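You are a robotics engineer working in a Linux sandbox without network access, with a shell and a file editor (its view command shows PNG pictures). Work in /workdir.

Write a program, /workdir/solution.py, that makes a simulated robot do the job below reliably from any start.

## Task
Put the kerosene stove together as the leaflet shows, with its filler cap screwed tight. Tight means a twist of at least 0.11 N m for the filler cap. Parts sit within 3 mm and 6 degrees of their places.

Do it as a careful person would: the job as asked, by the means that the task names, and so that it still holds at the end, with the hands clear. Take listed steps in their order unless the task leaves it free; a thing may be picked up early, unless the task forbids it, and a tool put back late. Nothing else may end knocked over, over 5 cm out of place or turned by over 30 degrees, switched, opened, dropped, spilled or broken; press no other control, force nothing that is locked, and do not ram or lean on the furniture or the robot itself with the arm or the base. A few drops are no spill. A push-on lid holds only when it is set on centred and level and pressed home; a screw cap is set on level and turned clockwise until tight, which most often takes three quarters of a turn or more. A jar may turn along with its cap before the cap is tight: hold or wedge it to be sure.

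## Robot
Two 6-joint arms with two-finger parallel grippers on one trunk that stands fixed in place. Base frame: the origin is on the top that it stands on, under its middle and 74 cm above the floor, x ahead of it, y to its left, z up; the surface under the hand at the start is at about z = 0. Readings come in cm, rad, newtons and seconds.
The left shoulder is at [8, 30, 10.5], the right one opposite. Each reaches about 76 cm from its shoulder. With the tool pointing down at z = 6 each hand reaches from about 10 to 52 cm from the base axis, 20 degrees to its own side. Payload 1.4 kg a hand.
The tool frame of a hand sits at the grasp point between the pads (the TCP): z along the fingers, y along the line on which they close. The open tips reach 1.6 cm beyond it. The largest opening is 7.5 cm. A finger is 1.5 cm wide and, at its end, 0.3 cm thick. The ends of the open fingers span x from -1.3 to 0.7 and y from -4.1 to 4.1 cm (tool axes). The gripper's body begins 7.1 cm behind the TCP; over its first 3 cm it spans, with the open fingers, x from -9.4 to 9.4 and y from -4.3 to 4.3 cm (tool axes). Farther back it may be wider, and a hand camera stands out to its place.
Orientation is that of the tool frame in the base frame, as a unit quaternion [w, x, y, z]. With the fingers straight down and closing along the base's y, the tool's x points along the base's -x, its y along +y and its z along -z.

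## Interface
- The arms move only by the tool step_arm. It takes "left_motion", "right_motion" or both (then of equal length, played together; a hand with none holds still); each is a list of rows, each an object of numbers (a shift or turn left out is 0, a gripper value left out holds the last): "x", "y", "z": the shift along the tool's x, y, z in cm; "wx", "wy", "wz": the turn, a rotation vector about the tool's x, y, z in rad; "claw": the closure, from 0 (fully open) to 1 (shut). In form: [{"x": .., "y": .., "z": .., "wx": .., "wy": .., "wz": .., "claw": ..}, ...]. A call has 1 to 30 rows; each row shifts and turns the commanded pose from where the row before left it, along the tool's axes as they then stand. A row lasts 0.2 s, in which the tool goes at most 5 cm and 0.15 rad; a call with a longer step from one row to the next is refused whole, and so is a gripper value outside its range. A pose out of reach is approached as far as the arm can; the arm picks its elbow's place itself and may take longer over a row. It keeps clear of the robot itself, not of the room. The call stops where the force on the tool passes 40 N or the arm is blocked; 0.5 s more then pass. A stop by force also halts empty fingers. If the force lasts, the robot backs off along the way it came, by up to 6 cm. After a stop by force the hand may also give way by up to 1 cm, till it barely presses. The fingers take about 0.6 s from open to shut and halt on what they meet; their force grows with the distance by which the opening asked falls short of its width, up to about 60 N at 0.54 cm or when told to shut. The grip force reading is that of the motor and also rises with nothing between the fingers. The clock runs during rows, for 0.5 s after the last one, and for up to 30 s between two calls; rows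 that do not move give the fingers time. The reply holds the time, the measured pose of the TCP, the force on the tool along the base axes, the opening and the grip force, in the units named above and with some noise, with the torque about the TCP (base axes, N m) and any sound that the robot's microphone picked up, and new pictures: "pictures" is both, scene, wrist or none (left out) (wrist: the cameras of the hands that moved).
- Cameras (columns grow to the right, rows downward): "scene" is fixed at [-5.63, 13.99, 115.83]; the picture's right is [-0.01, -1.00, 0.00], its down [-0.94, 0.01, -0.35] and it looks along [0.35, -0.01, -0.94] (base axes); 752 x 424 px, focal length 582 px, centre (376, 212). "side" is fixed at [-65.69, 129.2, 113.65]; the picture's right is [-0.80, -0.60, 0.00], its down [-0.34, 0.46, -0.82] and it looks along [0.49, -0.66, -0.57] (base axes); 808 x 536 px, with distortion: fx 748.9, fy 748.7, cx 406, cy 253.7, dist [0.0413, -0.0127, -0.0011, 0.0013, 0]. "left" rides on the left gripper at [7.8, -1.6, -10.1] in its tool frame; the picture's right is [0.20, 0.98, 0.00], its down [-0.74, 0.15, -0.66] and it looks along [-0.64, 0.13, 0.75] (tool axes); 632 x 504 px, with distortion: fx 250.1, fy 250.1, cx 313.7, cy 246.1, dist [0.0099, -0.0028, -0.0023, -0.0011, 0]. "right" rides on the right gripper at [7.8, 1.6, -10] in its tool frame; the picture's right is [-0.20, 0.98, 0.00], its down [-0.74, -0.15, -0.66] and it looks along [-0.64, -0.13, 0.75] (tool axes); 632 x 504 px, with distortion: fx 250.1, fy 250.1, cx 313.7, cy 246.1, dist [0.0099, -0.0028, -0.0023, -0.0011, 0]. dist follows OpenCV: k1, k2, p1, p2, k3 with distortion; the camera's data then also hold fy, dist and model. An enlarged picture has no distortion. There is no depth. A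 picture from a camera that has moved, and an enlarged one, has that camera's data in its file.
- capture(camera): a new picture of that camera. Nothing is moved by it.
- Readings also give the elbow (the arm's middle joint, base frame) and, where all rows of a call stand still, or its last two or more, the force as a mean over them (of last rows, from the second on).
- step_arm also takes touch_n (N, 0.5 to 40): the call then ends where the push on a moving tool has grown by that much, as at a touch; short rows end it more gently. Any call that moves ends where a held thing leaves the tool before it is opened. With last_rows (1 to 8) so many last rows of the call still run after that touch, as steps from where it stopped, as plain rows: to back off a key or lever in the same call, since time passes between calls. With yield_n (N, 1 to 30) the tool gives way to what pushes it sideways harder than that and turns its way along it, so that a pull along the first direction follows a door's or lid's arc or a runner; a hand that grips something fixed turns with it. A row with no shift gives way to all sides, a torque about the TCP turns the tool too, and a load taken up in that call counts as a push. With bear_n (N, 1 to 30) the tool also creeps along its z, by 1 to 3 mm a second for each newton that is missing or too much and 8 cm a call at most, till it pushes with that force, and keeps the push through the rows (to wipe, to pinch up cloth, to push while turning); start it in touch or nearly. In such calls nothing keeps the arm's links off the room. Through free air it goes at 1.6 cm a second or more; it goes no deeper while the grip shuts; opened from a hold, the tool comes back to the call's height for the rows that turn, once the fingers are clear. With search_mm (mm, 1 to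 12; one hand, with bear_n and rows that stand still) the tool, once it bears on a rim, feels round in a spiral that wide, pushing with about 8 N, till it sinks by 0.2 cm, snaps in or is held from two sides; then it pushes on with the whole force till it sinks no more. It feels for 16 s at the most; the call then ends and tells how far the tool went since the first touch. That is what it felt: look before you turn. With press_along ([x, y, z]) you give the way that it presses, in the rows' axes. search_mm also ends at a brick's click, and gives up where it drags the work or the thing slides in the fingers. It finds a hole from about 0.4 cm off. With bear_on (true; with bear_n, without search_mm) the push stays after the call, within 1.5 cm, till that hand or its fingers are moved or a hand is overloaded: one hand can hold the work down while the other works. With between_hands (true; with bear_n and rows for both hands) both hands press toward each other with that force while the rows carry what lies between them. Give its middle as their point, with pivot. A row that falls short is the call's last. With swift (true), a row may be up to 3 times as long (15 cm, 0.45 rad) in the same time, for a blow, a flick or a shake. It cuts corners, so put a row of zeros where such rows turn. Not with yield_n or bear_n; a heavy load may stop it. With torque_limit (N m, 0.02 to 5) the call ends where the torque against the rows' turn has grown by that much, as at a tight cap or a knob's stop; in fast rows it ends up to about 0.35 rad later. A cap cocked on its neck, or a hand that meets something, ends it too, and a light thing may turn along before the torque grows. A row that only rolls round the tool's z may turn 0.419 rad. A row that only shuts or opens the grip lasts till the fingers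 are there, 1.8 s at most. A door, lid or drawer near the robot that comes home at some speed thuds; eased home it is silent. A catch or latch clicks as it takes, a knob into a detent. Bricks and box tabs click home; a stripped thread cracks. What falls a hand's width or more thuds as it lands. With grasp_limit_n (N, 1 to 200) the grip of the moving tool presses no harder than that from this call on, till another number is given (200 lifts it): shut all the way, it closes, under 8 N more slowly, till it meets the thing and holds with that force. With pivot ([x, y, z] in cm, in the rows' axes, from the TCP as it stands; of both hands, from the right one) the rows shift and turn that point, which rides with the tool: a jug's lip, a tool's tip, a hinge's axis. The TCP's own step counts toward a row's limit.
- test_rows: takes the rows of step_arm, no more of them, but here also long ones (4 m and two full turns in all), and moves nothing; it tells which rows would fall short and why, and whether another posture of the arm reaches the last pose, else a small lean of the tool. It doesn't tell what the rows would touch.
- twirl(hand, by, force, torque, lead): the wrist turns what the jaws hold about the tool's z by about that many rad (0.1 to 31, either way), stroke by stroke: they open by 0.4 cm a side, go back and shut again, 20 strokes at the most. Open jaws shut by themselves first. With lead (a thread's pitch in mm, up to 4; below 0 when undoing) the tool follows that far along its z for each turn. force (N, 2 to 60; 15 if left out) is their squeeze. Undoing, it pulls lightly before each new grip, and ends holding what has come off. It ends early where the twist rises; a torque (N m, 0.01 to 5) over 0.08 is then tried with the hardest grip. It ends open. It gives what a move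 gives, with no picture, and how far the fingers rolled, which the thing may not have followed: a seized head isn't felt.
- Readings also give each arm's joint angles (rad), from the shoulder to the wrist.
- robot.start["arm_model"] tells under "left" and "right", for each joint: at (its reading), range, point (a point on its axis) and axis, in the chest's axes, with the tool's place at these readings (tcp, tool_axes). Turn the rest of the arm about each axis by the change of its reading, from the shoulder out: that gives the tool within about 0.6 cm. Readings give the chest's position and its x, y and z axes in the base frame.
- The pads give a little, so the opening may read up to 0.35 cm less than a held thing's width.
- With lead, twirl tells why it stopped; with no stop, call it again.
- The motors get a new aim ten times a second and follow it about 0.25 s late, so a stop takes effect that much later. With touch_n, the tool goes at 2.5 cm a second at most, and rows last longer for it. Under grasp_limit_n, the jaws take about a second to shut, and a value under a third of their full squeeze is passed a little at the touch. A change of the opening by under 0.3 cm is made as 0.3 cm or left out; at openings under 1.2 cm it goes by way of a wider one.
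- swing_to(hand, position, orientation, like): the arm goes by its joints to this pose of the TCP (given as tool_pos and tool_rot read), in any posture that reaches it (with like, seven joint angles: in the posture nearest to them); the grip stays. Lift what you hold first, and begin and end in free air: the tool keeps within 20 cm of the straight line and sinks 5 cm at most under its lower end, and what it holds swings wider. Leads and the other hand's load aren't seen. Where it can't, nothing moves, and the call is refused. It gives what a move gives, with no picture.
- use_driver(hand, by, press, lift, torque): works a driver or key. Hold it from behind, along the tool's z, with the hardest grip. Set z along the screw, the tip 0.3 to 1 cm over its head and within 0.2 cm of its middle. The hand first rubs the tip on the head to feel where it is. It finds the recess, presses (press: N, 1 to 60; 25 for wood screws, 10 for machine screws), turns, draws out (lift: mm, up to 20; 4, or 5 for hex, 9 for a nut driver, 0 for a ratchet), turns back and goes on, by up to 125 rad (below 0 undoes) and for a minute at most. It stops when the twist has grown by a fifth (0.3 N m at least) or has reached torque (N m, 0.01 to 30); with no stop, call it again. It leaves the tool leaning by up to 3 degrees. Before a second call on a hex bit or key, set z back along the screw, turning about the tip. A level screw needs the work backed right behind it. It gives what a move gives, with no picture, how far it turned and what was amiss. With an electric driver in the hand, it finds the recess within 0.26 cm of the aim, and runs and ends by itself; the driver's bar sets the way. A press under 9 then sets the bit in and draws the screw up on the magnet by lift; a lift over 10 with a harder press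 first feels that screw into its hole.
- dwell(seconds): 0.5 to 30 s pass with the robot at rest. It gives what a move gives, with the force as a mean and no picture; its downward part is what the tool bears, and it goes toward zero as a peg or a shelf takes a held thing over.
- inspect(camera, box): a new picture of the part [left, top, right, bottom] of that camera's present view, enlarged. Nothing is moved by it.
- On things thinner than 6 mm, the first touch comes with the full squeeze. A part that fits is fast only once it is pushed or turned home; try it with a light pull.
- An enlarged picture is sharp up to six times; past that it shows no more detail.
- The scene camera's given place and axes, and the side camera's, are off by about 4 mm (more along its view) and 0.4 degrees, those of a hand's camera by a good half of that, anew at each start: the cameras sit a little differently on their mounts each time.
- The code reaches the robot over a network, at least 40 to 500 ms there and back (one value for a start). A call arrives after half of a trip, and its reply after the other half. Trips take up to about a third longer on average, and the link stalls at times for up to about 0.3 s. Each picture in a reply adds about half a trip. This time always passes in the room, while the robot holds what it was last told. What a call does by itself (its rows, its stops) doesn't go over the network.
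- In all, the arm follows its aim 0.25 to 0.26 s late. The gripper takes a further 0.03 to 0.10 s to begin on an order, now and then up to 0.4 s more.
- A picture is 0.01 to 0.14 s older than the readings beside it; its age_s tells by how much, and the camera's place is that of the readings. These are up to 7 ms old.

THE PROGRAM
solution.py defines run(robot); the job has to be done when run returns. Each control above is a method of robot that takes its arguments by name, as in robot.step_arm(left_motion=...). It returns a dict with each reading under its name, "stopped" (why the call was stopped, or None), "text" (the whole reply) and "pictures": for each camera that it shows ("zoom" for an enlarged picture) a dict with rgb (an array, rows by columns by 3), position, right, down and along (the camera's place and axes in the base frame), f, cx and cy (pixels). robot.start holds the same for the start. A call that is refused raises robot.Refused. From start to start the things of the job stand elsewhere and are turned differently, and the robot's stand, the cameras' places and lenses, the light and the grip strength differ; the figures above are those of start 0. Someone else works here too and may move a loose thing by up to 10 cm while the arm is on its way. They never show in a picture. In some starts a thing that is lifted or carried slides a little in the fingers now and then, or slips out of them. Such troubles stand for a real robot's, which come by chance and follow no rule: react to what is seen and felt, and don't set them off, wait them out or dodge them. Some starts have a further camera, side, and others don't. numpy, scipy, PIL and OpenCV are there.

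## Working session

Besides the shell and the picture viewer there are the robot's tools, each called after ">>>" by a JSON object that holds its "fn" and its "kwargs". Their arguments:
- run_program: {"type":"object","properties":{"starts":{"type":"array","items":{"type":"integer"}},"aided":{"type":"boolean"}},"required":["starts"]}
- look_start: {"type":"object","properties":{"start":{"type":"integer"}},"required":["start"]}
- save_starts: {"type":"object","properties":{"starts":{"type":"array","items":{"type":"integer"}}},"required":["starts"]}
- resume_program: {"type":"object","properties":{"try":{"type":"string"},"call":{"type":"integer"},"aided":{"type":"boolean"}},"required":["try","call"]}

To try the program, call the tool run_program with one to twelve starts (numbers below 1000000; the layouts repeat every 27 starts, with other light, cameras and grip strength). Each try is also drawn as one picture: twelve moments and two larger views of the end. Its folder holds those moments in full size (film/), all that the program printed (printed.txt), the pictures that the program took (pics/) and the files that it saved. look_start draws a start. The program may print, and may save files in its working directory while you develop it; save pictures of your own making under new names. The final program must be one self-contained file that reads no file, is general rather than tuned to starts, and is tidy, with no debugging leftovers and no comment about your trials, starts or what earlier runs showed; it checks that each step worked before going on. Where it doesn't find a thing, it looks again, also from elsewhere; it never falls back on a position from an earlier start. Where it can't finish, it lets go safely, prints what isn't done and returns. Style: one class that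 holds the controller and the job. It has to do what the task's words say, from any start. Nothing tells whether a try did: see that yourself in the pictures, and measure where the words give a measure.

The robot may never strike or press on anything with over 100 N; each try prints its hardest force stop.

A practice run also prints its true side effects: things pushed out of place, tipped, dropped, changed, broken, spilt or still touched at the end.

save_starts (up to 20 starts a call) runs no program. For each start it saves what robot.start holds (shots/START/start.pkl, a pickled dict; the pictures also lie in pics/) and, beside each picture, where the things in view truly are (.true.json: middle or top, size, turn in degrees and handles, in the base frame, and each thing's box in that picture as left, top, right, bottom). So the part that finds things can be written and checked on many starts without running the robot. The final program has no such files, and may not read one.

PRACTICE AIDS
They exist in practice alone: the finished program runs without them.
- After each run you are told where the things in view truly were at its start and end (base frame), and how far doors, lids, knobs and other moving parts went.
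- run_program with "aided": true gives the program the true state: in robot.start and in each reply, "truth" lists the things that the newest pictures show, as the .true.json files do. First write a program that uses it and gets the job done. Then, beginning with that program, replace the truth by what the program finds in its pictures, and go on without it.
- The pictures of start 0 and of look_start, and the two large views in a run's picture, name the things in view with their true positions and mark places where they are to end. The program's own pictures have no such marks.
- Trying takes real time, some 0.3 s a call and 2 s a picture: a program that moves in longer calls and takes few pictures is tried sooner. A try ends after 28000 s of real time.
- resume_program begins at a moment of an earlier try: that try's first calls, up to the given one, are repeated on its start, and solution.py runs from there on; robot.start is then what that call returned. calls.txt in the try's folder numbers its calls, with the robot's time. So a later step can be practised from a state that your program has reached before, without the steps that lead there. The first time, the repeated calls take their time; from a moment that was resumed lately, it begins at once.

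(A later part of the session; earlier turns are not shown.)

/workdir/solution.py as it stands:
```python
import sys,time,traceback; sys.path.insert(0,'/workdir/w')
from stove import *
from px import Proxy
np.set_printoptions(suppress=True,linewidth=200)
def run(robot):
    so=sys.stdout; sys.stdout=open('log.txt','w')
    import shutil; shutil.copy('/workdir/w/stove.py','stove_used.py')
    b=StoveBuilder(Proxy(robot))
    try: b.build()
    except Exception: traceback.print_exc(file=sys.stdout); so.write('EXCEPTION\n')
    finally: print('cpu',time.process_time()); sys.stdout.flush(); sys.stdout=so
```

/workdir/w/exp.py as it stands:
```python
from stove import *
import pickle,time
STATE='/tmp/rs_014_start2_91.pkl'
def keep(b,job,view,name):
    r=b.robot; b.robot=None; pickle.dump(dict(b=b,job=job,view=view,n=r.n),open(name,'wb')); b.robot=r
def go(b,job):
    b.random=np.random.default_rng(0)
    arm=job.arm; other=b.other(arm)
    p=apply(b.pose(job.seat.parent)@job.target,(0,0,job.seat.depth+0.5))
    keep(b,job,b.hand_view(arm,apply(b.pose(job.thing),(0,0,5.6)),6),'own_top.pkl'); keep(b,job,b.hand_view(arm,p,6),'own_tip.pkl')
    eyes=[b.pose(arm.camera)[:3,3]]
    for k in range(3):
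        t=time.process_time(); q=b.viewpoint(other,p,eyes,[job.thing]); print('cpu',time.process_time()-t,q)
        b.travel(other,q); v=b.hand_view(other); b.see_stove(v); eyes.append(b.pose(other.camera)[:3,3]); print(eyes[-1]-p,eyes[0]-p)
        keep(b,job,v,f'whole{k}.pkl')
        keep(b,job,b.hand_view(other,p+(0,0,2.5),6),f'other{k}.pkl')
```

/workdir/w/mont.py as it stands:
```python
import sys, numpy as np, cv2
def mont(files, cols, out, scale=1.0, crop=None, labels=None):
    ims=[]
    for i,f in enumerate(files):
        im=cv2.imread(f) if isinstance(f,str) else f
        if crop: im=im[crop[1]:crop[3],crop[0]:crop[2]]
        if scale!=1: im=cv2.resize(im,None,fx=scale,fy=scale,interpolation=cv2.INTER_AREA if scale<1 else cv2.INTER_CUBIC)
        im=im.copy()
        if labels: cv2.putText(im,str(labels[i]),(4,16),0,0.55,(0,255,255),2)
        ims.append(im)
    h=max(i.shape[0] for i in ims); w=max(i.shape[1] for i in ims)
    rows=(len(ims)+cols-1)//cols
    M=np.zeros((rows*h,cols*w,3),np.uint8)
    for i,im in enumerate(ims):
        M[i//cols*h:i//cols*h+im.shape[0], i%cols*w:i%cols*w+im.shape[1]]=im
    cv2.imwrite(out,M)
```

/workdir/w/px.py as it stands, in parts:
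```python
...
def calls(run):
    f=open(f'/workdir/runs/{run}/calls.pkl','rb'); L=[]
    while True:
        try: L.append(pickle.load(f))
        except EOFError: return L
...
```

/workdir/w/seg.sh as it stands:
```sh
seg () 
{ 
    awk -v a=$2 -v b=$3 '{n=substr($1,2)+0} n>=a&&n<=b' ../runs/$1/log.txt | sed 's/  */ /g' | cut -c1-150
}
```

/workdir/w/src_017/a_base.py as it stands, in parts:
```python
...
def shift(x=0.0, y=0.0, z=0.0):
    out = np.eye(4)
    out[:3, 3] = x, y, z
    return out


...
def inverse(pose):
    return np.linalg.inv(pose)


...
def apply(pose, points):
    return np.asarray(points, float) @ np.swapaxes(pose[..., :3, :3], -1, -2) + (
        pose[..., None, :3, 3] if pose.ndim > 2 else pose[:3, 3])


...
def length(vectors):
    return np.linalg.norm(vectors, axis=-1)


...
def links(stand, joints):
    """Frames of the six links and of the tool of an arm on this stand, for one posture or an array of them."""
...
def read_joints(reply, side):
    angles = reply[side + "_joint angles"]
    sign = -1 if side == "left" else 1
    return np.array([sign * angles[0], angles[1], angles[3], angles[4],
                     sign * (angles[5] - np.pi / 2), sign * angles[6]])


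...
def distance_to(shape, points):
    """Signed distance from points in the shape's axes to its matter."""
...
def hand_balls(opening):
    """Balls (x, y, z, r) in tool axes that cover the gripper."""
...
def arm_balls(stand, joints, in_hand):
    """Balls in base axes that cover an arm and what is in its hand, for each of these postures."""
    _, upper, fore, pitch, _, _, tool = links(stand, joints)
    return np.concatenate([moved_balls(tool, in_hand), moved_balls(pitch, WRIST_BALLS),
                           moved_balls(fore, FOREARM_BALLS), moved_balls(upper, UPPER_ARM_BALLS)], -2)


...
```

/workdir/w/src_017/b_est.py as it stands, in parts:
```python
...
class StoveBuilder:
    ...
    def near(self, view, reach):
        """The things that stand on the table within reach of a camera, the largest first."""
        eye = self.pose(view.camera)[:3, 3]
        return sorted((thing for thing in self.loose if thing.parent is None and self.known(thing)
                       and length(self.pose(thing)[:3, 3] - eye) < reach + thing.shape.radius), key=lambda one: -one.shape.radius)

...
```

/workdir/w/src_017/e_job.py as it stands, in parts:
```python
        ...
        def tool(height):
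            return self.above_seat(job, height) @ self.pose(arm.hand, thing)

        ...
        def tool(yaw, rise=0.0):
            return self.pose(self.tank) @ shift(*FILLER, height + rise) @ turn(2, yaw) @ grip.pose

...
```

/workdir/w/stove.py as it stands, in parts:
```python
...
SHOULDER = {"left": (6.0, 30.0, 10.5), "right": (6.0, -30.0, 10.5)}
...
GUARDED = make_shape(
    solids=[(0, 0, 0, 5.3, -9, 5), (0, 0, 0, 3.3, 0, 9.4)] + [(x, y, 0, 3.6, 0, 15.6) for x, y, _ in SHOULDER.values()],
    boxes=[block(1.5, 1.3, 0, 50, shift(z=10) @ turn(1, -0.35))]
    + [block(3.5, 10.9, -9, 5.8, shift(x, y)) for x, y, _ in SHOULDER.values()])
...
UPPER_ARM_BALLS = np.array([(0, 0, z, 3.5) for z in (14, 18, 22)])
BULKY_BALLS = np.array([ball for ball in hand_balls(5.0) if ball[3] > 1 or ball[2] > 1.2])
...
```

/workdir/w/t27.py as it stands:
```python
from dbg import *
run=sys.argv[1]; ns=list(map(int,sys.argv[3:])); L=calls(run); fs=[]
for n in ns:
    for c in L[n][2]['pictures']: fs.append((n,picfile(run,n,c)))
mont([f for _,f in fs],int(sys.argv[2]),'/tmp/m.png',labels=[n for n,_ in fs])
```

```bash
cd /workdir/w && . seg.sh; seg 017_start13 410 433 | cut -c1-150; python3 t27.py 017_start13 3 347 353 358 412 414 432
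```

```text
[410] see drum True share 0.78 shown 0.53 sur 2 rank 0 [-0.01 -0.02 0. 0.68 -0.63 -0.22]
[410] see wide sleeve True share 0.82 shown 0.60 sur 0 rank 0 [-0.01 0.01 0. -0.03 0.09 0.08]
[410] see spreader True share 0.68 shown 1.00 sur 0 rank 0 [ 0. -0. 0. -0.05 0. 0.08]
[410] see leg True share 0.84 shown 0.79 sur 1 rank 0 [ 0.05 -0.03 0. -0.4 0.52 0.12]
[410] see leg True share 0.84 shown 0.79 sur 0 rank 0 [ 0.01 -0. 0. -0.04 0.12 -0.02]
[410] seated [ 0.05 -0.03 -0. -0.31 0.46 0.02] felt -0.95 True
[410] ===== leg right 3.86 tilt 0.65 w 1.4 t 647.9 
[415] see plate True share 0.70 shown 0.80 sur 5 rank 0 [ 0.01 0.06 -0.06 -3.34 -2.18 -1.53]
[415] see leg rack False share 0.23 shown 0.48 sur 2 rank 1 [-0. 0. -0.05 2.29 -2.02 0.18]
[415] see leg False share 0.10 shown 0.79 sur 10 rank 0 [ 0.05 -0.01 -0.01 0.23 -0.04 6.14]
[415] TROUBLE the leg rack is not where it was
[430] check tank 0.7 0.44 19.87
[430] check plate 0.89 1.0 2.01
[430] check wick rack 0.65 1.0 1.9
[430] see leg rack True share 0.68 shown 1.00 sur 2 rank 0 [-0. 0.03 -0. 0.09 0.09 -0.13]
[430] check support 0.79 1.0 0.91
[430] check support 0.73 1.0 0.04
[430] check support 0.8 1.0 0.42
[430] ===== leg right 4.37 tilt 0.65 w 1.4 t 680.1 
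[433] see plate True share 0.69 shown 0.90 sur 3 rank 0 [ 0.02 0.03 -0.04 -1.83 -1.2 -1.88]
[433] see leg rack False share 0.31 shown 0.56 sur 2 rank 1 [ 0. -0.02 -0.03 1.41 -3.07 0.1 ]
[433] see leg False share 0.11 shown 0.79 sur 0 rank 0 [ 0.01 0. -0.01 0.22 0.12 -0.88]
[433] TROUBLE the leg rack is not where it was
```

View /tmp/m.png

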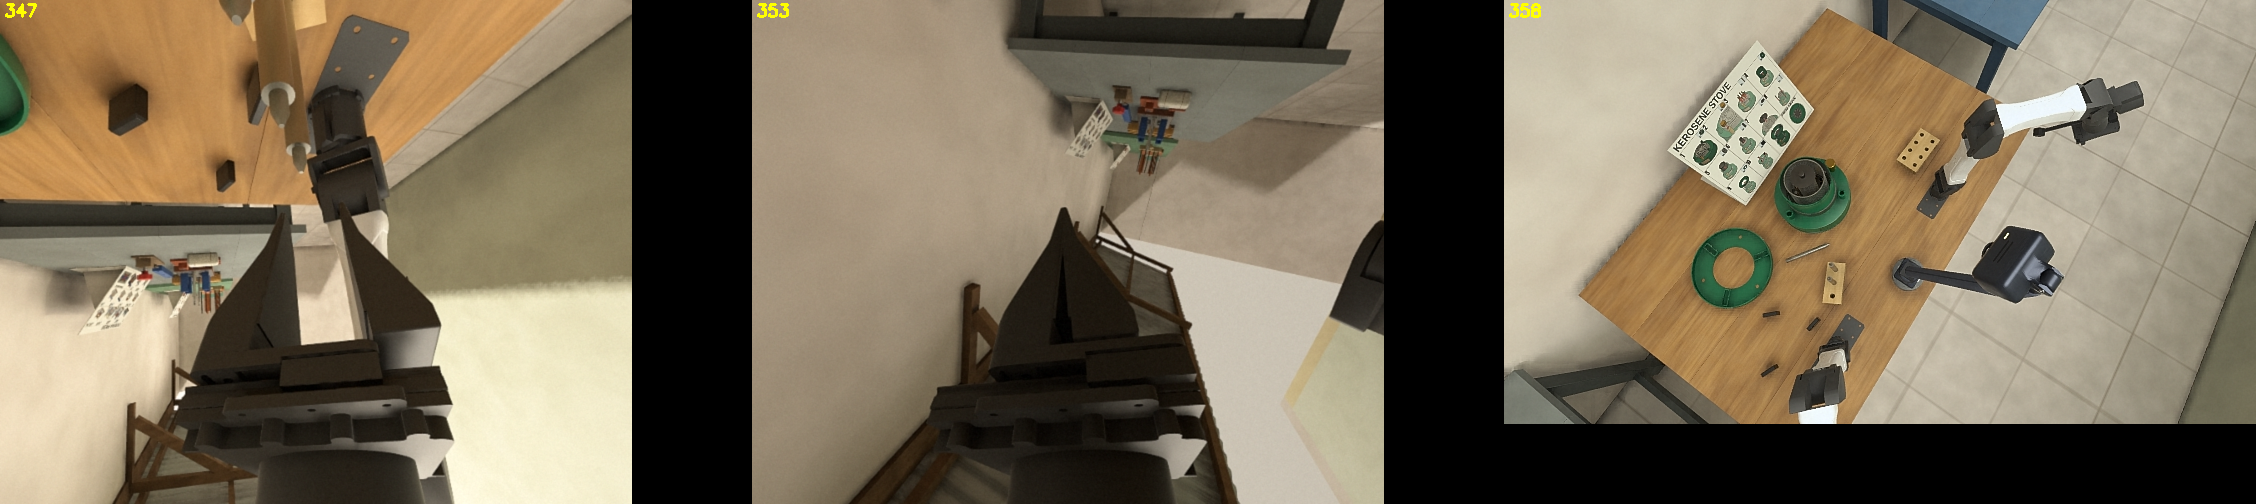

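```bash
cd /workdir/w && cat rs.py resume_stub.py; cat px.py | head -60; . seg.sh; seg 017_start27 353 420 | grep -v "  miss\|  check\| see \|down\|dip" | head -20;  seg 017_start26 520 741 | grep  "=====\|TROUBLE\|seated" | head -40
```

```text
"""rs.py RUN N : replays RUN with its own code until call N has returned (and been processed) and pickles the builder and job"""
import sys,importlib.util,pickle,io,contextlib
sys.path.insert(0,'/workdir/w')
run,n=sys.argv[1],int(sys.argv[2])
spec=importlib.util.spec_from_file_location('stove',f'/workdir/runs/{run}/stove_used.py'); stove=importlib.util.module_from_spec(spec); sys.modules['stove']=stove; spec.loader.exec_module(stove)
from px import *
b=stove.StoveBuilder(Replay(run,n+1))
with contextlib.redirect_stdout(io.StringIO()):
    try: b.build()
    except End as e: tb=sys.exc_info()[2]; print(e)
F={}
while tb: F[tb.tb_frame.f_code.co_name]=tb.tb_frame.f_locals; tb=tb.tb_next
print(list(F), b.robot.n)
start=b.robot.start; b.robot=None
pickle.dump(dict(b=b,job=F.get('mount',{}).get('job'),start=start,n=n),open(f'/tmp/rs_{run}_{n}.pkl','wb'))
import sys,time,traceback,pickle,copy; sys.path.insert(0,'/workdir/w')
from stove import *
from px import Proxy
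import exp
np.set_printoptions(suppress=True,linewidth=200)
def run(robot):
    so=sys.stdout; sys.stdout=open('log.txt','w')
    import shutil; shutil.copy('/workdir/w/stove.py','stove_used.py')
    d=pickle.load(open(exp.STATE,'rb')); b=d['b']; b.robot=Proxy(robot); b.robot.start=d['start']
    try: exp.go(b,d['job'])
    except Exception: traceback.print_exc(file=sys.stdout); so.write('EXCEPTION\n')
    finally: print('cpu',time.process_time()); sys.stdout.flush(); sys.stdout=so
"""Logging proxy and replay robot."""
import pickle,time,os,glob,numpy as np,cv2,json
def strip(r):
    r=dict(r); r.pop('text',None) if not r.get('stopped') and 'keep' not in r else None
    r['pictures']={c:{k:v for k,v in p.items() if k!='rgb'} for c,p in (r.get('pictures') or {}).items()}
    return r
class Proxy:
    def __init__(s,robot):
        s._r=robot; s.start=robot.start; s.Refused=robot.Refused; s.n=0; s.f=open('calls.pkl','wb'); s._put('start',{},robot.start)
    def _put(s,name,k,r):
        q=strip(r)
        q['text']=r.get('text')
        odd=[l for l in (r.get('text') or '').split('\n') if not l.startswith(('t:','left_','right_','chest','left joints allow','right joints allow','stops so far')) and l.strip()]
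        if odd and name not in('start','capture','inspect'): print(f'[{s.n}] TEXT',name,' | '.join(odd)[:400])
        pickle.dump((name,k,q),s.f); s.f.flush()
    def __getattr__(s,name):
        def f(**k):
            r=getattr(s._r,name)(**k); s.n+=1; s._put(name,k,r); return r
        return f
def calls(run):
    f=open(f'/workdir/runs/{run}/calls.pkl','rb'); L=[]
    while True:
        try: L.append(pickle.load(f))
        except EOFError: return L
_N={}
def picfile(run,n,c):
    if run not in _N:
        nums=sorted({int(os.path.basename(f).split('_')[0]) for f in glob.glob(f'/workdir/runs/{run}/pics/*.png')})
        _N[run]=dict(zip([i for i,x in enumerate(calls(run)) if x[2]['pictures']],nums))
    return f'/workdir/runs/{run}/pics/{_N[run][n]:03d}_{c}.png'
def fill(run,n,r):
    r=dict(r); r['pictures']={c:dict(p,rgb=cv2.imread(picfile(run,n,c))[...,::-1].copy()) for c,p in r['pictures'].items()}
    return r
class End(BaseException): pass
class Replay:
    class Refused(Exception): pass
    def __init__(s,run,stop=None):
        s.run=run; s.L=calls(run); s.n=0; s.start=fill(run,0,s.L[0][2]); s.stop=stop
    def __getattr__(s,name):
        def f(**k):
            s.n+=1
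            if s.n>=len(s.L) or s.n==s.stop or s.L[s.n][0]!=name: raise End(s.n,name)
            return fill(s.run,s.n,s.L[s.n][2])
        return f
[353] TROUBLE the leg slipped out of the fingers
[355] TEXT step_arm heard: thud
[367] check tank 0.62 0.44 14.63
[367] check plate 0.88 1.0 4.89
[367] check wick rack 0.65 1.0 1.81
[367] check leg rack 0.62 0.9 0.72
[367] check support 0.73 0.94 0.41
[367] check support 0.72 0.98 0.36
[367] check support 0.74 1.0 0.17
[367] choose leg 0.62
[367] find leg [ 0.05 -2.21 -2.19 35.74 -18.16 0.68]
[367] ===== leg left 3.6 tilt 0.65 w 1.4 t 567.0 
[370] miss [-0.02 -0. 0.09 0.08 0.51 0.39]
[371] width 1.27 60.1 astray [-0.04 0.01 -0.08 -0.6 0.24 -0.03]
[372] lifted 4.5 5.53 1.27
[376] miss [-0.05 -0.04 -0.11 -2.23 -2.46 -0.14]
[377] miss [ 0.06 -0.09 -0.03 -0. 0.03 -0.68]
[384] seated [ 0.07 0.09 -0. -0.12 -0.22 -0.77] felt -0.12 True
[384] ===== leg left 2.42 tilt 0.5 w 1.4 t 600.7 
[387] miss [-0.01 0.03 -0.01 -0.1 -0.37 -0.17]
[526] seated [-0.11 -0.12 -0.1 -0.13 0.24 0.71] felt 0.04 True
[526] ===== support left 25.1 tilt -0.5 w 1.12 t 873.2 RELAY [-3. 12.]
[529] TROUBLE out of reach
[544] ===== support left 29.07 tilt -0.5 w 1.12 t 894.4 RELAY [-3. 12.]
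[545] TROUBLE out of reach
[559] ===== support left 31.62 tilt -0.5 w 1.12 t 915.8 RELAY [-3. 12.]
[561] TROUBLE out of reach
[576] ===== support left 33.29 tilt -0.35 w 1.12 t 940.4 RELAY [-3. 12.]
[577] TROUBLE out of reach
[591] ===== support left 35.8 tilt -0.35 w 1.12 t 965.4 RELAY [-3. 12.]
[593] TROUBLE out of reach
[608] ===== support left 38.25 tilt -0.5 w 1.12 t 991.8 RELAY [-3. 12.]
[609] TROUBLE out of reach
[623] ===== support left 39.93 tilt -0.35 w 1.12 t 1018.1 RELAY [-3. 12.]
[625] TROUBLE out of reach
[640] ===== support left 42.48 tilt -0.35 w 1.12 t 1046.8 RELAY [-3. 12.]
[641] TROUBLE out of reach
[656] ===== support left 45.02 tilt -0.5 w 1.12 t 1075.2 RELAY [-3. 12.]
[657] TROUBLE out of reach
[671] ===== support left 46.77 tilt -0.35 w 1.12 t 1102.7 RELAY [-3. 12.]
[673] TROUBLE out of reach
[688] ===== support left 49.31 tilt -0.35 w 1.12 t 1132.2 RELAY [-3. 12.]
[689] TROUBLE out of reach
[703] ===== support left 51.8 tilt -0.5 w 1.12 t 1162.1 RELAY [-3. 12.]
[705] TROUBLE out of reach
[720] ===== support left 53.55 tilt -0.35 w 1.12 t 1193.5 RELAY [-3. 12.]
[721] TROUBLE out of reach
```

```bash
cd /workdir/w && python3 - <<'EOF'
from dbg import *
L=calls('017_start27')
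for n in range(349,358): print(n,L[n][0],L[n][2].get('t'),L[n][2].get('left_grip_width'),L[n][2].get('left_finger_force'),L[n][2].get('left_tool_pos'))
for n in (529,545,561): print([l for l in calls('017_start26')[n][2]['text'].split('\n') if 'reach' in l])
for r,n in (('017_start2',462),('017_start6',468),('017_start30',476),('017_start34',539)): print([l for l in calls(r)[n][2]['text'].split('\n') if 'reach' in l], calls(r)[n][2]['right_joint angles'],calls(r)[n][2]['left_joint angles'])
EOF
python3 t27.py 017_start27 3 353 354 358 
```

```text
349 step_arm 547.9 2.94 0.1 [20.3, 39.91, 12.73]
350 step_arm 549.0 1.27 59.9 [20.29, 39.92, 12.73]
351 step_arm 550.6 0.65 59.2 [20.25, 39.78, 17.58]
352 step_arm 557.8 0.65 60.1 [29.2, 8.43, 23.83]
353 capture None None None None
354 capture None None None None
355 step_arm 559.1 1.85 0.0 [29.33, 8.42, 23.3]
356 step_arm 560.8 1.85 0.1 [29.17, 8.48, 26.78]
357 step_arm 567.0 1.85 0.1 [-19.51, 55.77, 23.07]
["left hand out of reach, approached as far as the arm can: row 5 (row 5: the arm would meet the robot's body; short by 0.8 cm and 0.035 rad)"]
["left hand out of reach, approached as far as the arm can: row 15 (row 15: the arm would meet the robot's body; short by 0.7 cm and 0.017 rad)"]
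["left hand out of reach, approached as far as the arm can: row 15 (row 15: the arm would meet the robot's body; short by 1.2 cm and 0.035 rad)"]
["right hand out of reach, approached as far as the arm can: row 1 (row 1: the arm would meet the robot's body; short by 0.9 cm and 0.035 rad)"] [0.782, -0.632, 0.0, 2.499, 1.278, 0.873, -1.553] [-2.354, 0.103, 0.0, 1.302, 1.194, 1.573, 0.0]
["left hand out of reach, approached as far as the arm can: row 1 (row 1: the arm can't take that pose from this posture; short by 0.0 cm and 0.052 rad)"] [-2.353, 0.098, 0.0, 1.323, 1.19, 1.574, 0.005] [0.904, 0.143, 0.0, 1.307, 1.052, 1.812, 0.29]
["left hand out of reach, approached as far as the arm can: row 4 (row 4: the arm would meet the robot's body; short by 0.3 cm and 0.0 rad)"] [-2.353, 0.103, 0.0, 1.3, 1.197, 1.569, -0.005] [-1.574, -0.342, 0.0, 2.433, 1.054, 1.616, 0.536]
[] [1.171, 0.894, 0.0, 0.424, 1.347, 0.888, -1.56] [-2.356, 0.098, 0.0, 1.311, 1.189, 1.569, -0.002]
```

View /tmp/m.png

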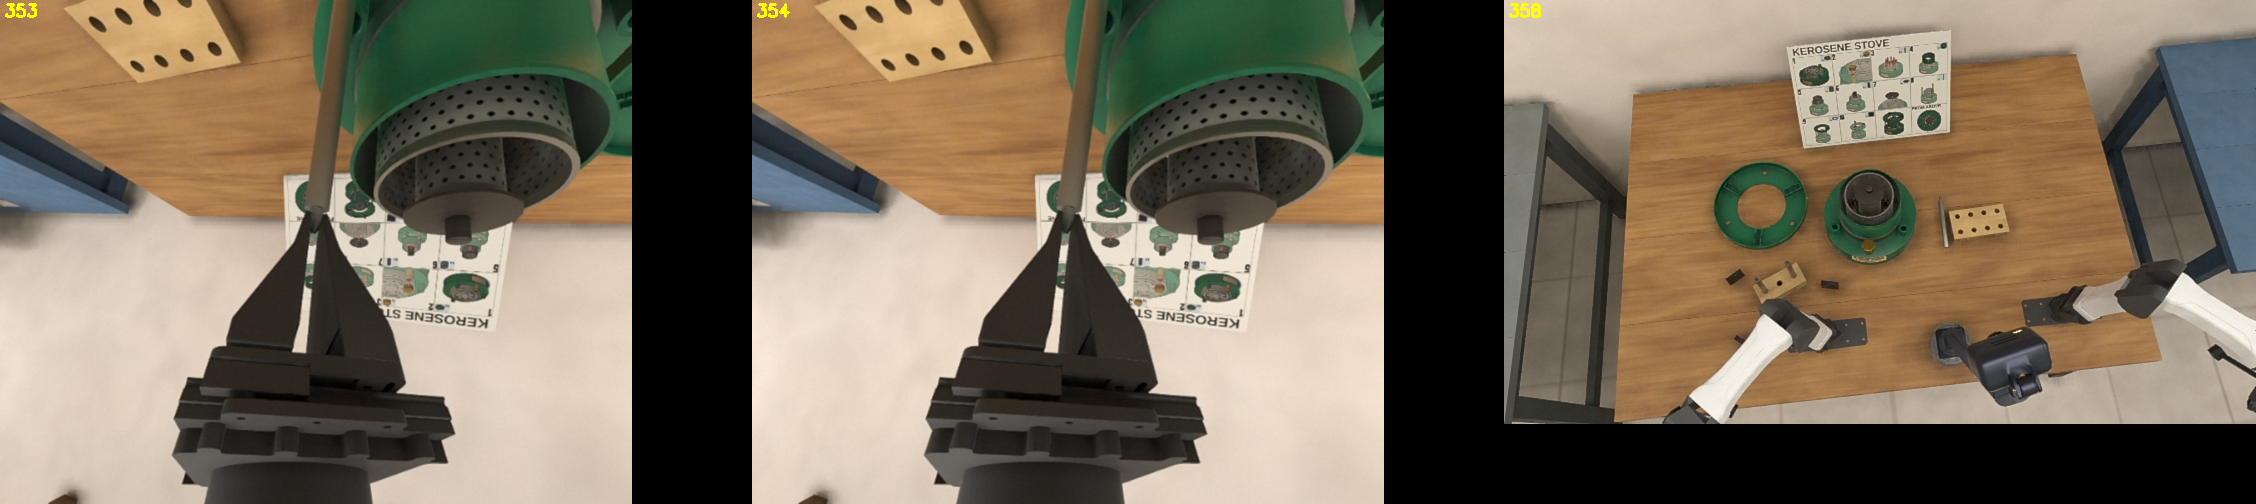

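```bash
cd /workdir/w && cat > t51.py <<'EOF'
from dbg import *
import re
for f in sorted(glob.glob('/workdir/runs/01[2-9]_start*/calls.pkl'))+sorted(glob.glob('/workdir/runs/0[2-9]*_start*/calls.pkl')):
    run=f.split('/')[-2]; L=calls(run)
    for n,(name,k,r) in enumerate(L):
        t=r.get('text') or ''
        if 'would meet' in t and name=='step_arm':
            side='left' if 'left_motion' in k else 'right'; rows=k[side+'_motion']; row=int(re.search(r'\(row (\d+)',t).group(1))
            q=read_joints(r,side); st=shift(*SHOULDER[side]); 
            balls=arm_balls(st,q,BULKY_BALLS)[:-len(UPPER_ARM_BALLS)]; g=distance_to(GUARDED,balls[:,:3])-balls[:,3]; i=g.argmin()
            _,upper,*_,tool=links(st,q); ih=hand_balls(r[side+'_grip_width']); near=apply(inverse(upper)@tool,ih[:,:3]); ax=np.array([-3.6,0,25.5]); al=np.clip(near@ax/(ax@ax),0,1)[:,None]*ax; g2=length(near-al)-ih[:,3]-4.2
            print(run,n,side,'row',row,'/',len(rows),np.round(q,2),'tcp',np.round(tool[:3,3],1),'gap %.1f'%g[i],i,np.round(balls[i],1),'own %.1f'%g2.min(),re.search(r'short by [^)]*',t).group(0)[9:])
EOF
python3 t51.py | cut -c1-230; python3 -c "
from dbg import *
print(len(BULKY_BALLS)); print(BULKY_BALLS.round(1).tolist())"; . seg.sh; for x in "2 344" "16 391" "28 408" "34 417"; do set -- $x; seg 017_start$1 $(($2-2)) $(($2+2)) | grep "leg\|HELD"; done
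```

```text
012_start16 391 left row 2 / 4 [ 0.71 -0.7   2.5   1.33 -0.08 -1.53] tcp [15.9 34.4  6.7] gap 1.8 45 [11.  34.5 13.7  1.2] own 0.8 1.6 cm and 0.017 rad
012_start16 408 left row 18 / 19 [ 0.74 -0.68  2.44  1.36 -0.15 -1.48] tcp [15.2 35.9  7.8] gap 2.2 47 [11.5 34.4 14.8  1.2] own 1.5 1.3 cm and 0.052 rad
012_start22 21 right row 23 / 24 [ 1.62  0.68  1.12  1.19  0.02 -1.58] tcp [ 8.3 17.6  7.5] gap 0.5 18 [ 7.8 20.4  6.5  0.2] own 22.9 1.4 cm and 0.035 rad
012_start22 41 right row 25 / 26 [ 1.59  0.67  1.13  1.14  0.03 -1.55] tcp [10.  18.3  7.9] gap 1.1 18 [ 9.6 21.2  7.   0.2] own 23.1 2.5 cm and 0.07 rad
012_start22 61 right row 25 / 26 [ 1.61  0.68  1.11  1.16  0.04 -1.54] tcp [ 9.  18.4  8. ] gap 1.1 18 [ 8.7 21.2  7.1  0.2] own 23.0 2.5 cm and 0.07 rad
012_start3 345 left row 3 / 5 [ 1.93 -0.65  2.59  1.09  0.6   1.36] tcp [ 7.1 44.   4.8] gap 0.8 24 [ 8.7 41.8  3.3  0.2] own 1.7 0.4 cm and 0.0 rad
012_start3 364 left row 2 / 4 [ 1.94 -0.64  2.58  1.13  0.61  1.37] tcp [ 7.2 43.6  5.1] gap 0.4 24 [ 8.8 41.4  3.6  0.2] own 1.5 0.6 cm and 0.0 rad
012_start3 383 left row 2 / 4 [ 1.93 -0.65  2.58  1.11  0.61  1.36] tcp [ 7.4 43.7  4.9] gap 0.5 24 [ 9.  41.5  3.5  0.2] own 1.5 0.4 cm and 0.0 rad
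014_start16 656 left row 1 / 1 [ 0.54 -0.37  2.51  1.27  0.32  1.53] tcp [14.9 34.1  3.3] gap 2.7 24 [12.3 32.6  2.5  0.2] own 0.9 0.3 cm and 0.017 rad
014_start16 659 left row 1 / 5 [ 0.55 -0.37  2.51  1.27  0.32  1.52] tcp [14.7 34.1  3.4] gap 2.5 24 [12.1 32.5  2.6  0.2] own 0.6 0.6 cm and 0.0 rad
014_start16 662 left row 1 / 30 [ 0.54 -0.38  2.48  1.32  0.32  1.52] tcp [14.5 33.9  4.1] gap 2.3 24 [11.9 32.4  3.4  0.2] own 0.3 1.3 cm and 0.0 rad
017_start2 462 right row 1 / 4 [ 0.78 -0.63  2.5   1.28 -0.7  -1.55] tcp [  9.  -16.8   7.4] gap 0.7 25 [  6.7 -18.3   5.9   0.2] own 1.2 0.9 cm and 0.035 rad
017_start2 482 right row 1 / 4 [ 0.78 -0.62  2.49  1.28 -0.69 -1.57] tcp [  9.1 -16.6   7.6] gap 0.8 25 [  7.  -18.2   6.1   0.2] own 1.3 0.8 cm and 0.017 rad
017_start2 505 left row 3 / 5 [-1.49  0.63  1.23  0.94  0.23  0.58] tcp [  8.4 -17.5   6.5] gap 0.5 19 [ 10.2 -19.6   5.4   0.2] own 23.3 0.9 cm and 0.0 rad
017_start2 529 left row 1 / 3 [-1.42  0.43  1.71  0.4   0.42  0.56] tcp [  8.6 -17.3   4.9] gap 0.6 19 [ 10.3 -19.7   4.1   0.2] own 26.0 1.9 cm and 0.035 rad
017_start26 529 left row 5 / 5 [ 0.88 -0.13  2.37  1.4   0.11 -0.63] tcp [14.  32.7  7.2] gap 1.6 19 [11.1 32.7  6.3  0.2] own 0.9 0.8 cm and 0.035 rad
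017_start26 545 left row 15 / 16 [ 0.93 -0.11  2.34  1.4   0.12 -0.61] tcp [14.5 33.7  7.3] gap 2.0 19 [11.6 33.5  6.3  0.2] own 1.6 0.7 cm and 0.017 rad
017_start26 548 left row 2 / 5 [ 0.92 -0.14  2.33  1.44  0.12 -0.62] tcp [14.3 33.4  8.1] gap 2.1 25 [11.4 32.3  7.6  0.2] own 0.7 1.1 cm and 0.0 rad
017_start26 561 left row 15 / 16 [ 0.96 -0.11  2.33  1.4   0.11 -0.59] tcp [14.1 34.2  7.4] gap 1.7 19 [11.3 34.   6.4  0.2] own 1.6 1.2 cm and 0.035 rad
017_start26 564 left row 1 / 5 [ 0.96 -0.12  2.34  1.4   0.11 -0.59] tcp [14.  34.   7.5] gap 1.6 19 [11.2 33.8  6.5  0.2] own 0.9 0.6 cm and 0.0 rad
017_start26 577 left row 15 / 16 [ 0.7  -0.21  2.33  1.38  0.03 -0.63] tcp [14.8 33.3  7.5] gap 2.3 25 [11.8 33.   6.9  0.2] own 1.6 1.2 cm and 0.035 rad
017_start26 580 left row 1 / 5 [ 0.7  -0.21  2.33  1.41  0.03 -0.63] tcp [14.4 32.9  7.9] gap 2.2 21 [11.5 33.3  7.   0.2] own 0.6 0.3 cm and 0.0 rad
017_start26 593 left row 15 / 16 [ 0.7  -0.2   2.32  1.39  0.03 -0.62] tcp [14.6 33.3  7.6] gap 2.3 25 [11.6 33.   7.   0.2] own 1.5 0.9 cm and 0.035 rad
017_start26 596 left row 1 / 5 [ 0.69 -0.2   2.33  1.39  0.03 -0.63] tcp [14.6 33.1  7.6] gap 2.2 25 [11.6 32.8  7.   0.2] own 1.0 0.9 cm and 0.0 rad
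017_start26 609 left row 15 / 16 [ 0.96 -0.1   2.34  1.39  0.12 -0.59] tcp [14.2 34.2  7.2] gap 1.8 19 [11.4 34.   6.2  0.2] own 1.7 1.2 cm and 0.035 rad
017_start26 612 left row 1 / 5 [ 0.96 -0.12  2.34  1.41  0.12 -0.59] tcp [14.1 33.9  7.6] gap 1.7 19 [11.2 33.7  6.6  0.2] own 0.8 0.3 cm and 0.0 rad
017_start26 625 left row 15 / 16 [ 0.69 -0.19  2.33  1.38  0.03 -0.63] tcp [14.7 33.1  7.4] gap 2.2 25 [11.7 32.9  6.8  0.2] own 1.6 0.6 cm and 0.017 rad
017_start26 628 left row 1 / 5 [ 0.69 -0.19  2.33  1.38  0.03 -0.63] tcp [14.6 33.   7.3] gap 2.1 25 [11.6 32.8  6.7  0.2] own 1.0 0.6 cm and 0.0 rad
017_start26 641 left row 15 / 16 [ 0.7  -0.19  2.33  1.38  0.03 -0.63] tcp [14.6 33.3  7.2] gap 2.1 25 [11.6 33.1  6.6  0.2] own 1.6 0.8 cm and 0.017 rad
017_start26 644 left row 1 / 5 [ 0.7  -0.19  2.34  1.39  0.03 -0.63] tcp [14.4 33.1  7.4] gap 2.0 25 [11.4 32.8  6.8  0.2] own 0.8 0.5 cm and 0.0 rad
017_start26 657 left row 15 / 16 [ 0.94 -0.1   2.34  1.4   0.12 -0.6 ] tcp [14.3 33.8  7.2] gap 1.8 19 [11.4 33.6  6.3  0.2] own 1.6 0.7 cm and 0.017 rad
017_start26 660 left row 2 / 5 [ 0.94 -0.13  2.32  1.44  0.12 -0.61] tcp [14.2 33.5  8.2] gap 2.1 25 [11.4 32.4  7.7  0.2] own 0.6 1.1 cm and 0.0 rad
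017_start26 673 left row 16 / 17 [ 0.7  -0.2   2.34  1.38  0.03 -0.62] tcp [14.5 33.3  7.3] gap 2.0 25 [11.5 33.   6.7  0.2] own 1.5 0.8 cm and 0.035 rad
017_start26 676 left row 1 / 5 [ 0.7  -0.2   2.34  1.38  0.03 -0.62] tcp [14.5 33.2  7.3] gap 2.0 25 [11.5 32.9  6.7  0.2] own 1.0 0.7 cm and 0.0 rad
017_start26 689 left row 15 / 16 [ 0.7  -0.2   2.33  1.39  0.03 -0.63] tcp [14.6 33.2  7.5] gap 2.2 25 [11.6 32.9  6.9  0.2] own 1.6 1.0 cm and 0.035 rad
017_start26 692 left row 1 / 5 [ 0.7  -0.2   2.33  1.4   0.03 -0.63] tcp [14.4 33.   7.7] gap 2.1 23 [11.5 33.   7.   0.2] own 0.7 0.7 cm and 0.0 rad
017_start26 705 left row 15 / 16 [ 0.95 -0.1   2.34  1.39  0.12 -0.6 ] tcp [14.3 34.   7.2] gap 1.9 19 [11.5 33.8  6.3  0.2] own 1.7 1.1 cm and 0.035 rad
017_start26 708 left row 1 / 5 [ 0.95 -0.11  2.34  1.4   0.12 -0.6 ] tcp [14.2 33.8  7.3] gap 1.8 19 [11.4 33.6  6.4  0.2] own 0.9 0.7 cm and 0.0 rad
017_start26 721 left row 15 / 16 [ 0.68 -0.19  2.33  1.39  0.03 -0.65] tcp [14.8 32.9  7.5] gap 2.4 25 [11.8 32.7  6.9  0.2] own 1.6 0.6 cm and 0.017 rad
017_start26 724 left row 1 / 5 [ 0.68 -0.2   2.33  1.39  0.03 -0.65] tcp [14.7 32.9  7.6] gap 2.4 25 [11.7 32.6  7.   0.2] own 1.0 0.7 cm and 0.0 rad
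017_start30 476 left row 4 / 4 [ 1.57 -0.34  2.43  1.05 -0.05 -0.54] tcp [ 7.4 43.5  4.3] gap 0.6 25 [ 5.4 41.6  2.9  0.2] own 0.9 0.3 cm and 0.0 rad
017_start30 494 left row 2 / 4 [ 1.74  0.17  2.1   1.4   0.15 -0.33] tcp [ 7.5 43.9  7. ] gap 0.5 25 [ 5.9 41.5  6.2  0.2] own 3.7 1.0 cm and 0.017 rad
017_start30 512 left row 3 / 4 [ 1.03 -0.39  2.47  1.14 -0.59 -1.16] tcp [ 7.4 43.8  4.9] gap 1.0 25 [ 4.9 42.1  4.2  0.2] own 2.3 0.5 cm and 0.0 rad
017_start30 530 left row 3 / 4 [ 0.69 -0.36  2.54  1.29 -0.87 -1.67] tcp [ 7.2 43.8  5.6] gap 1.3 25 [ 4.5 42.3  4.9  0.2] own 1.4 0.9 cm and 0.0 rad
017_start30 548 left row 3 / 4 [ 1.57 -0.34  2.41  1.08 -0.04 -0.54] tcp [ 7.6 43.6  4.8] gap 0.6 25 [ 5.6 41.7  3.5  0.2] own 1.2 0.5 cm and 0.0 rad
017_start30 566 left row 3 / 4 [ 0.76 -0.21  2.45  1.28 -0.35  1.41] tcp [ 7.1 44.4  6. ] gap 1.1 18 [ 5.1 42.1  5.4  0.2] own 1.6 0.9 cm and 0.0 rad
50
[[-7.8, -2.7, -7.9, 2.2], [-7.8, 0.0, -7.9, 2.2], [-7.8, 2.7, -7.9, 2.2], [-4.4, -2.7, -7.9, 2.2], [-4.4, 0.0, -7.9, 2.2], [-4.4, 2.7, -7.9, 2.2], [-1.0, -2.7, -7.9, 2.2], [-1.0, 0.0, -7.9, 2.2], [-1.0, 2.7, -7.9, 2.2], [-4.4, 0.0, -11.5, 3.1], [-4.4, 0.0, -15.0, 3.1], [-4.4, 0.0, -18.5, 3.1], [0.0, 0.0, -12.0, 1.4], [2.0, 0.0, -12.0, 1.4], [4.0, 0.0, -12.0, 1.4], [6.0, 0.0, -12.0, 1.4], [8.5, -1.7, -10.9, 2.0], [8.5, 1.7, -10.9, 2.0], [-0.4, -2.6, 1.4, 0.2], [-0.4, 2.6, 1.4, 0.2], [-0.0, -2.6, 1.4, 0.2], [-0.0, 2.6, 1.4, 0.2], [0.3, -2.6, 1.4, 0.2], [0.3, 2.6, 1.4, 0.2], [0.6, -2.6, 1.4, 0.2], [0.6, 2.6, 1.4, 0.2], [-6.9, -3.6, -5.3, 1.1], [-6.9, 3.6, -5.3, 1.1], [-5.6, -3.6, -5.3, 1.1], [-5.6, 3.6, -5.3, 1.1], [-4.3, -3.6, -5.3, 1.1], [-4.3, 3.6, -5.3, 1.1], [-2.9, -3.6, -5.3, 1.1], [-2.9, 3.6, -5.3, 1.1], [-1.6, -3.6, -5.3, 1.1], [-1.6, 3.6, -5.3, 1.1], [-0.3, -3.6, -5.3, 1.1], [-0.3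, 3.6, -5.3, 1.1], [-8.4, -3.8, -6.8, 1.2], [-8.4, 3.8, -6.8, 1.2], [-6.8, -3.8, -6.8, 1.2], [-6.8, 3.8, -6.8, 1.2], [-5.2, -3.8, -6.8, 1.2], [-5.2, 3.8, -6.8, 1.2], [-3.6, -3.8, -6.8, 1.2], [-3.6, 3.8, -6.8, 1.2], [-2.0, -3.8, -6.8, 1.2], [-2.0, 3.8, -6.8, 1.2], [-0.4, -3.8, -6.8, 1.2], [-0.4, 3.8, -6.8, 1.2]]
[343] see leg True share 0.88 shown 0.46 sur 1 rank 0 [ 0.07 0.14 -0.02 -1.87 0.02 -0.74]
[344] HELD NOT SEEN
[390] see leg True share 0.90 shown 0.69 sur 1 rank 0 [ 0.01 0.04 0.01 -0.64 0.79 -1.41]
[391] HELD NOT SEEN
[407] see leg True share 0.89 shown 0.51 sur 1 rank 0 [ 0.02 -0.02 0.01 0.58 1.78 -0.01]
[408] HELD NOT SEEN
[416] see leg True share 0.88 shown 0.57 sur 2 rank 0 [-0.02 0.01 -0.02 -1.89 -0.79 -0.98]
[417] HELD NOT SEEN
```

```bash
cd /workdir/w && grep -l "test_rows" *.py ../runs/*/solution.py 2>/dev/null | head; sed -n '224,244p' src/a_base.py
```

```text
s_body.py
../runs/005_start25/solution.py
../runs/013_start0/solution.py
../runs/013_start22/solution.py
../runs/013_start3/solution.py
../runs/013_start5/solution.py
def paced(stand, postures, pace):
    """Postures for successive rows along a way, starting and ending gently; pace 1 is the top speed."""
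    dense = densely(postures, 0.03)
    poses = tool_pose(stand, dense)
    steps = to_step(inverse(poses[:-1]) @ poses[1:])
    effort = np.maximum(length(steps[:, :3]) / ROW_TURN, length(steps[:, 3:]) / ROW_SHIFT) / pace
    effort = np.cumsum(np.r_[0, np.maximum(effort, abs(np.diff(dense, axis=0)).max(1) / 0.3) + 1e-9])
    count = int(effort[-1] + 1 + min(effort[-1], 2))
    speeds = np.minimum(np.minimum(np.arange(1, count + 1) / 2, np.arange(count, 0, -1) / 3), 1)
    reached = np.cumsum(np.r_[0, speeds]) / speeds.sum() * effort[-1]
    return np.stack([np.interp(reached, effort, joint) for joint in dense.T], 1)


def rows_between(start, end):
    """Rows of step_arm that take the commanded pose from one place to another."""
    step = to_step(inverse(start) @ end)
    count = int(max(length(step[:3]) / ROW_TURN, length(step[3:]) / ROW_SHIFT)) + 1
    poses = np.array([to_pose(step * k / count) for k in range(count + 1)])
    return [dict(zip(("wx", "wy", "wz", "x", "y", "z"), row.tolist())) for row in to_step(inverse(poses[:-1]) @ poses[1:])]
```

```bash
cd /workdir/w && cat s_body.py; head -c 1500 ../runs/013_start0/printed.txt; ls ../runs/013_start0
```

```text
import sys,time,traceback,pickle; sys.path.insert(0,'/workdir/w')
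from stove import *
from px import Proxy
def sample(rng,stand,side,n):
    out=[]
    sg=1 if side=='left' else -1
    while len(out)<n:
        mode=rng.random()
        if mode<.45: p=np.r_[polar(rng.uniform(6,28),rng.uniform(-2,2)),rng.uniform(1.5,14 if rng.random()<.6 else 35)]
        elif mode<.8: p=np.r_[stand[:2,3]+polar(rng.uniform(5,24),rng.uniform(-2.2,2.2)),rng.uniform(1.5,14 if rng.random()<.6 else 35)]
        else: p=np.r_[rng.uniform(0,30),-sg*rng.uniform(0,32),rng.uniform(1.5,25)]
        T=shift(*p)@turn(2,rng.uniform(0,7))@turn(1,np.pi-rng.uniform(-.2,.9))
        q=solve_joints(stand,T)
        if joint_room(q)>.04 and wrist_reach(q)>5: out.append((q,T))
    return out
def row(a,b): return dict(zip(("wx","wy","wz","x","y","z"),to_step(inverse(a)@b).tolist()))
def run(robot):
    b=StoveBuilder(robot)
    for arm in b.arms: b.unfold(arm)
    rng=np.random.default_rng(int(time.time()*1e3)%100000)
    res=[]; t0=time.time()
    for arm in b.arms:
        b.move(arm,[[np.r_[PARKED[arm.side][0],TUCKED[1:]],TUCKED]],free=False); b.swing(arm,TUCKED)
        cur=tool_pose(arm.stand,TUCKED)
        for i,(q,T) in enumerate(sample(rng,arm.stand,arm.side,350)):
            try: txt=robot.test_rows(**{arm.side+'_motion':[row(cur,T)]})['text']
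            except robot.Refused as e: txt='REFUSED '+str(e)
            res.append((arm.side,q,txt))
            if i<4: print(q.round(2),txt)
        pickle.dump(res,open('body.pkl','wb'))
        b.move(arm,[[np.r_[PARKED[arm.side][0],TUCKED[1:]],PARKED[arm.side]]],free=False)
    print(time.time()-t0)
[-1.93 -0.17  2.08  1.03  0.19  0.74] left hand would fall short: row 1 (row 1: the arm would meet the robot's body; short by 4.5 cm and 0.297 rad; no clear posture reaches the last pose from here; it does with the tool turned by [-0.157, -0.489, 0.105] rad about the base axes)
[-1.4   0.06  1.75  1.06 -0.5  -1.04] every row is in reach
[ 0.3  -0.42  2.24  1.24 -0.   -0.02] every row is in reach
[-1.63  0.49  1.41  0.88 -0.61 -0.98] left hand would fall short: row 1 (row 1: the arm would meet the robot's body; short by 13.3 cm and 0.14 rad; another posture of the arm reaches the last pose)
[1.94 0.22 1.77 0.61 0.61 0.76] right hand would fall short: row 1 (row 1: the arm would meet the robot's body; short by 12.9 cm and 0.244 rad; no clear posture reaches the last pose from here; it does with the tool turned by [-0.436, 0.279, 0.0] rad about the base axes)
[-1.32 -0.37  2.24  1.26  0.04 -1.74] right hand would fall short: row 1 (row 1: joint 4 at its end (1 is at the shoulder); short by 25.8 cm and 0.628 rad; another posture of the arm reaches the last pose)
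[1.44 0.24 1.56 1.18 0.18 0.81] every row is in reach
[ 2.36 -0.56  2.48  1.3   0.83  1.69] right hand would fall short: row 1 (row 1: joint 4 at its end (1 is at the shoulder); short by 14.6 cm and 0.279 rad; another posture of the arm reaches the last pose)
233.11363124847412
body.pkl
calls.txt
film
film.png
pics
printed.txt
solution.py
```

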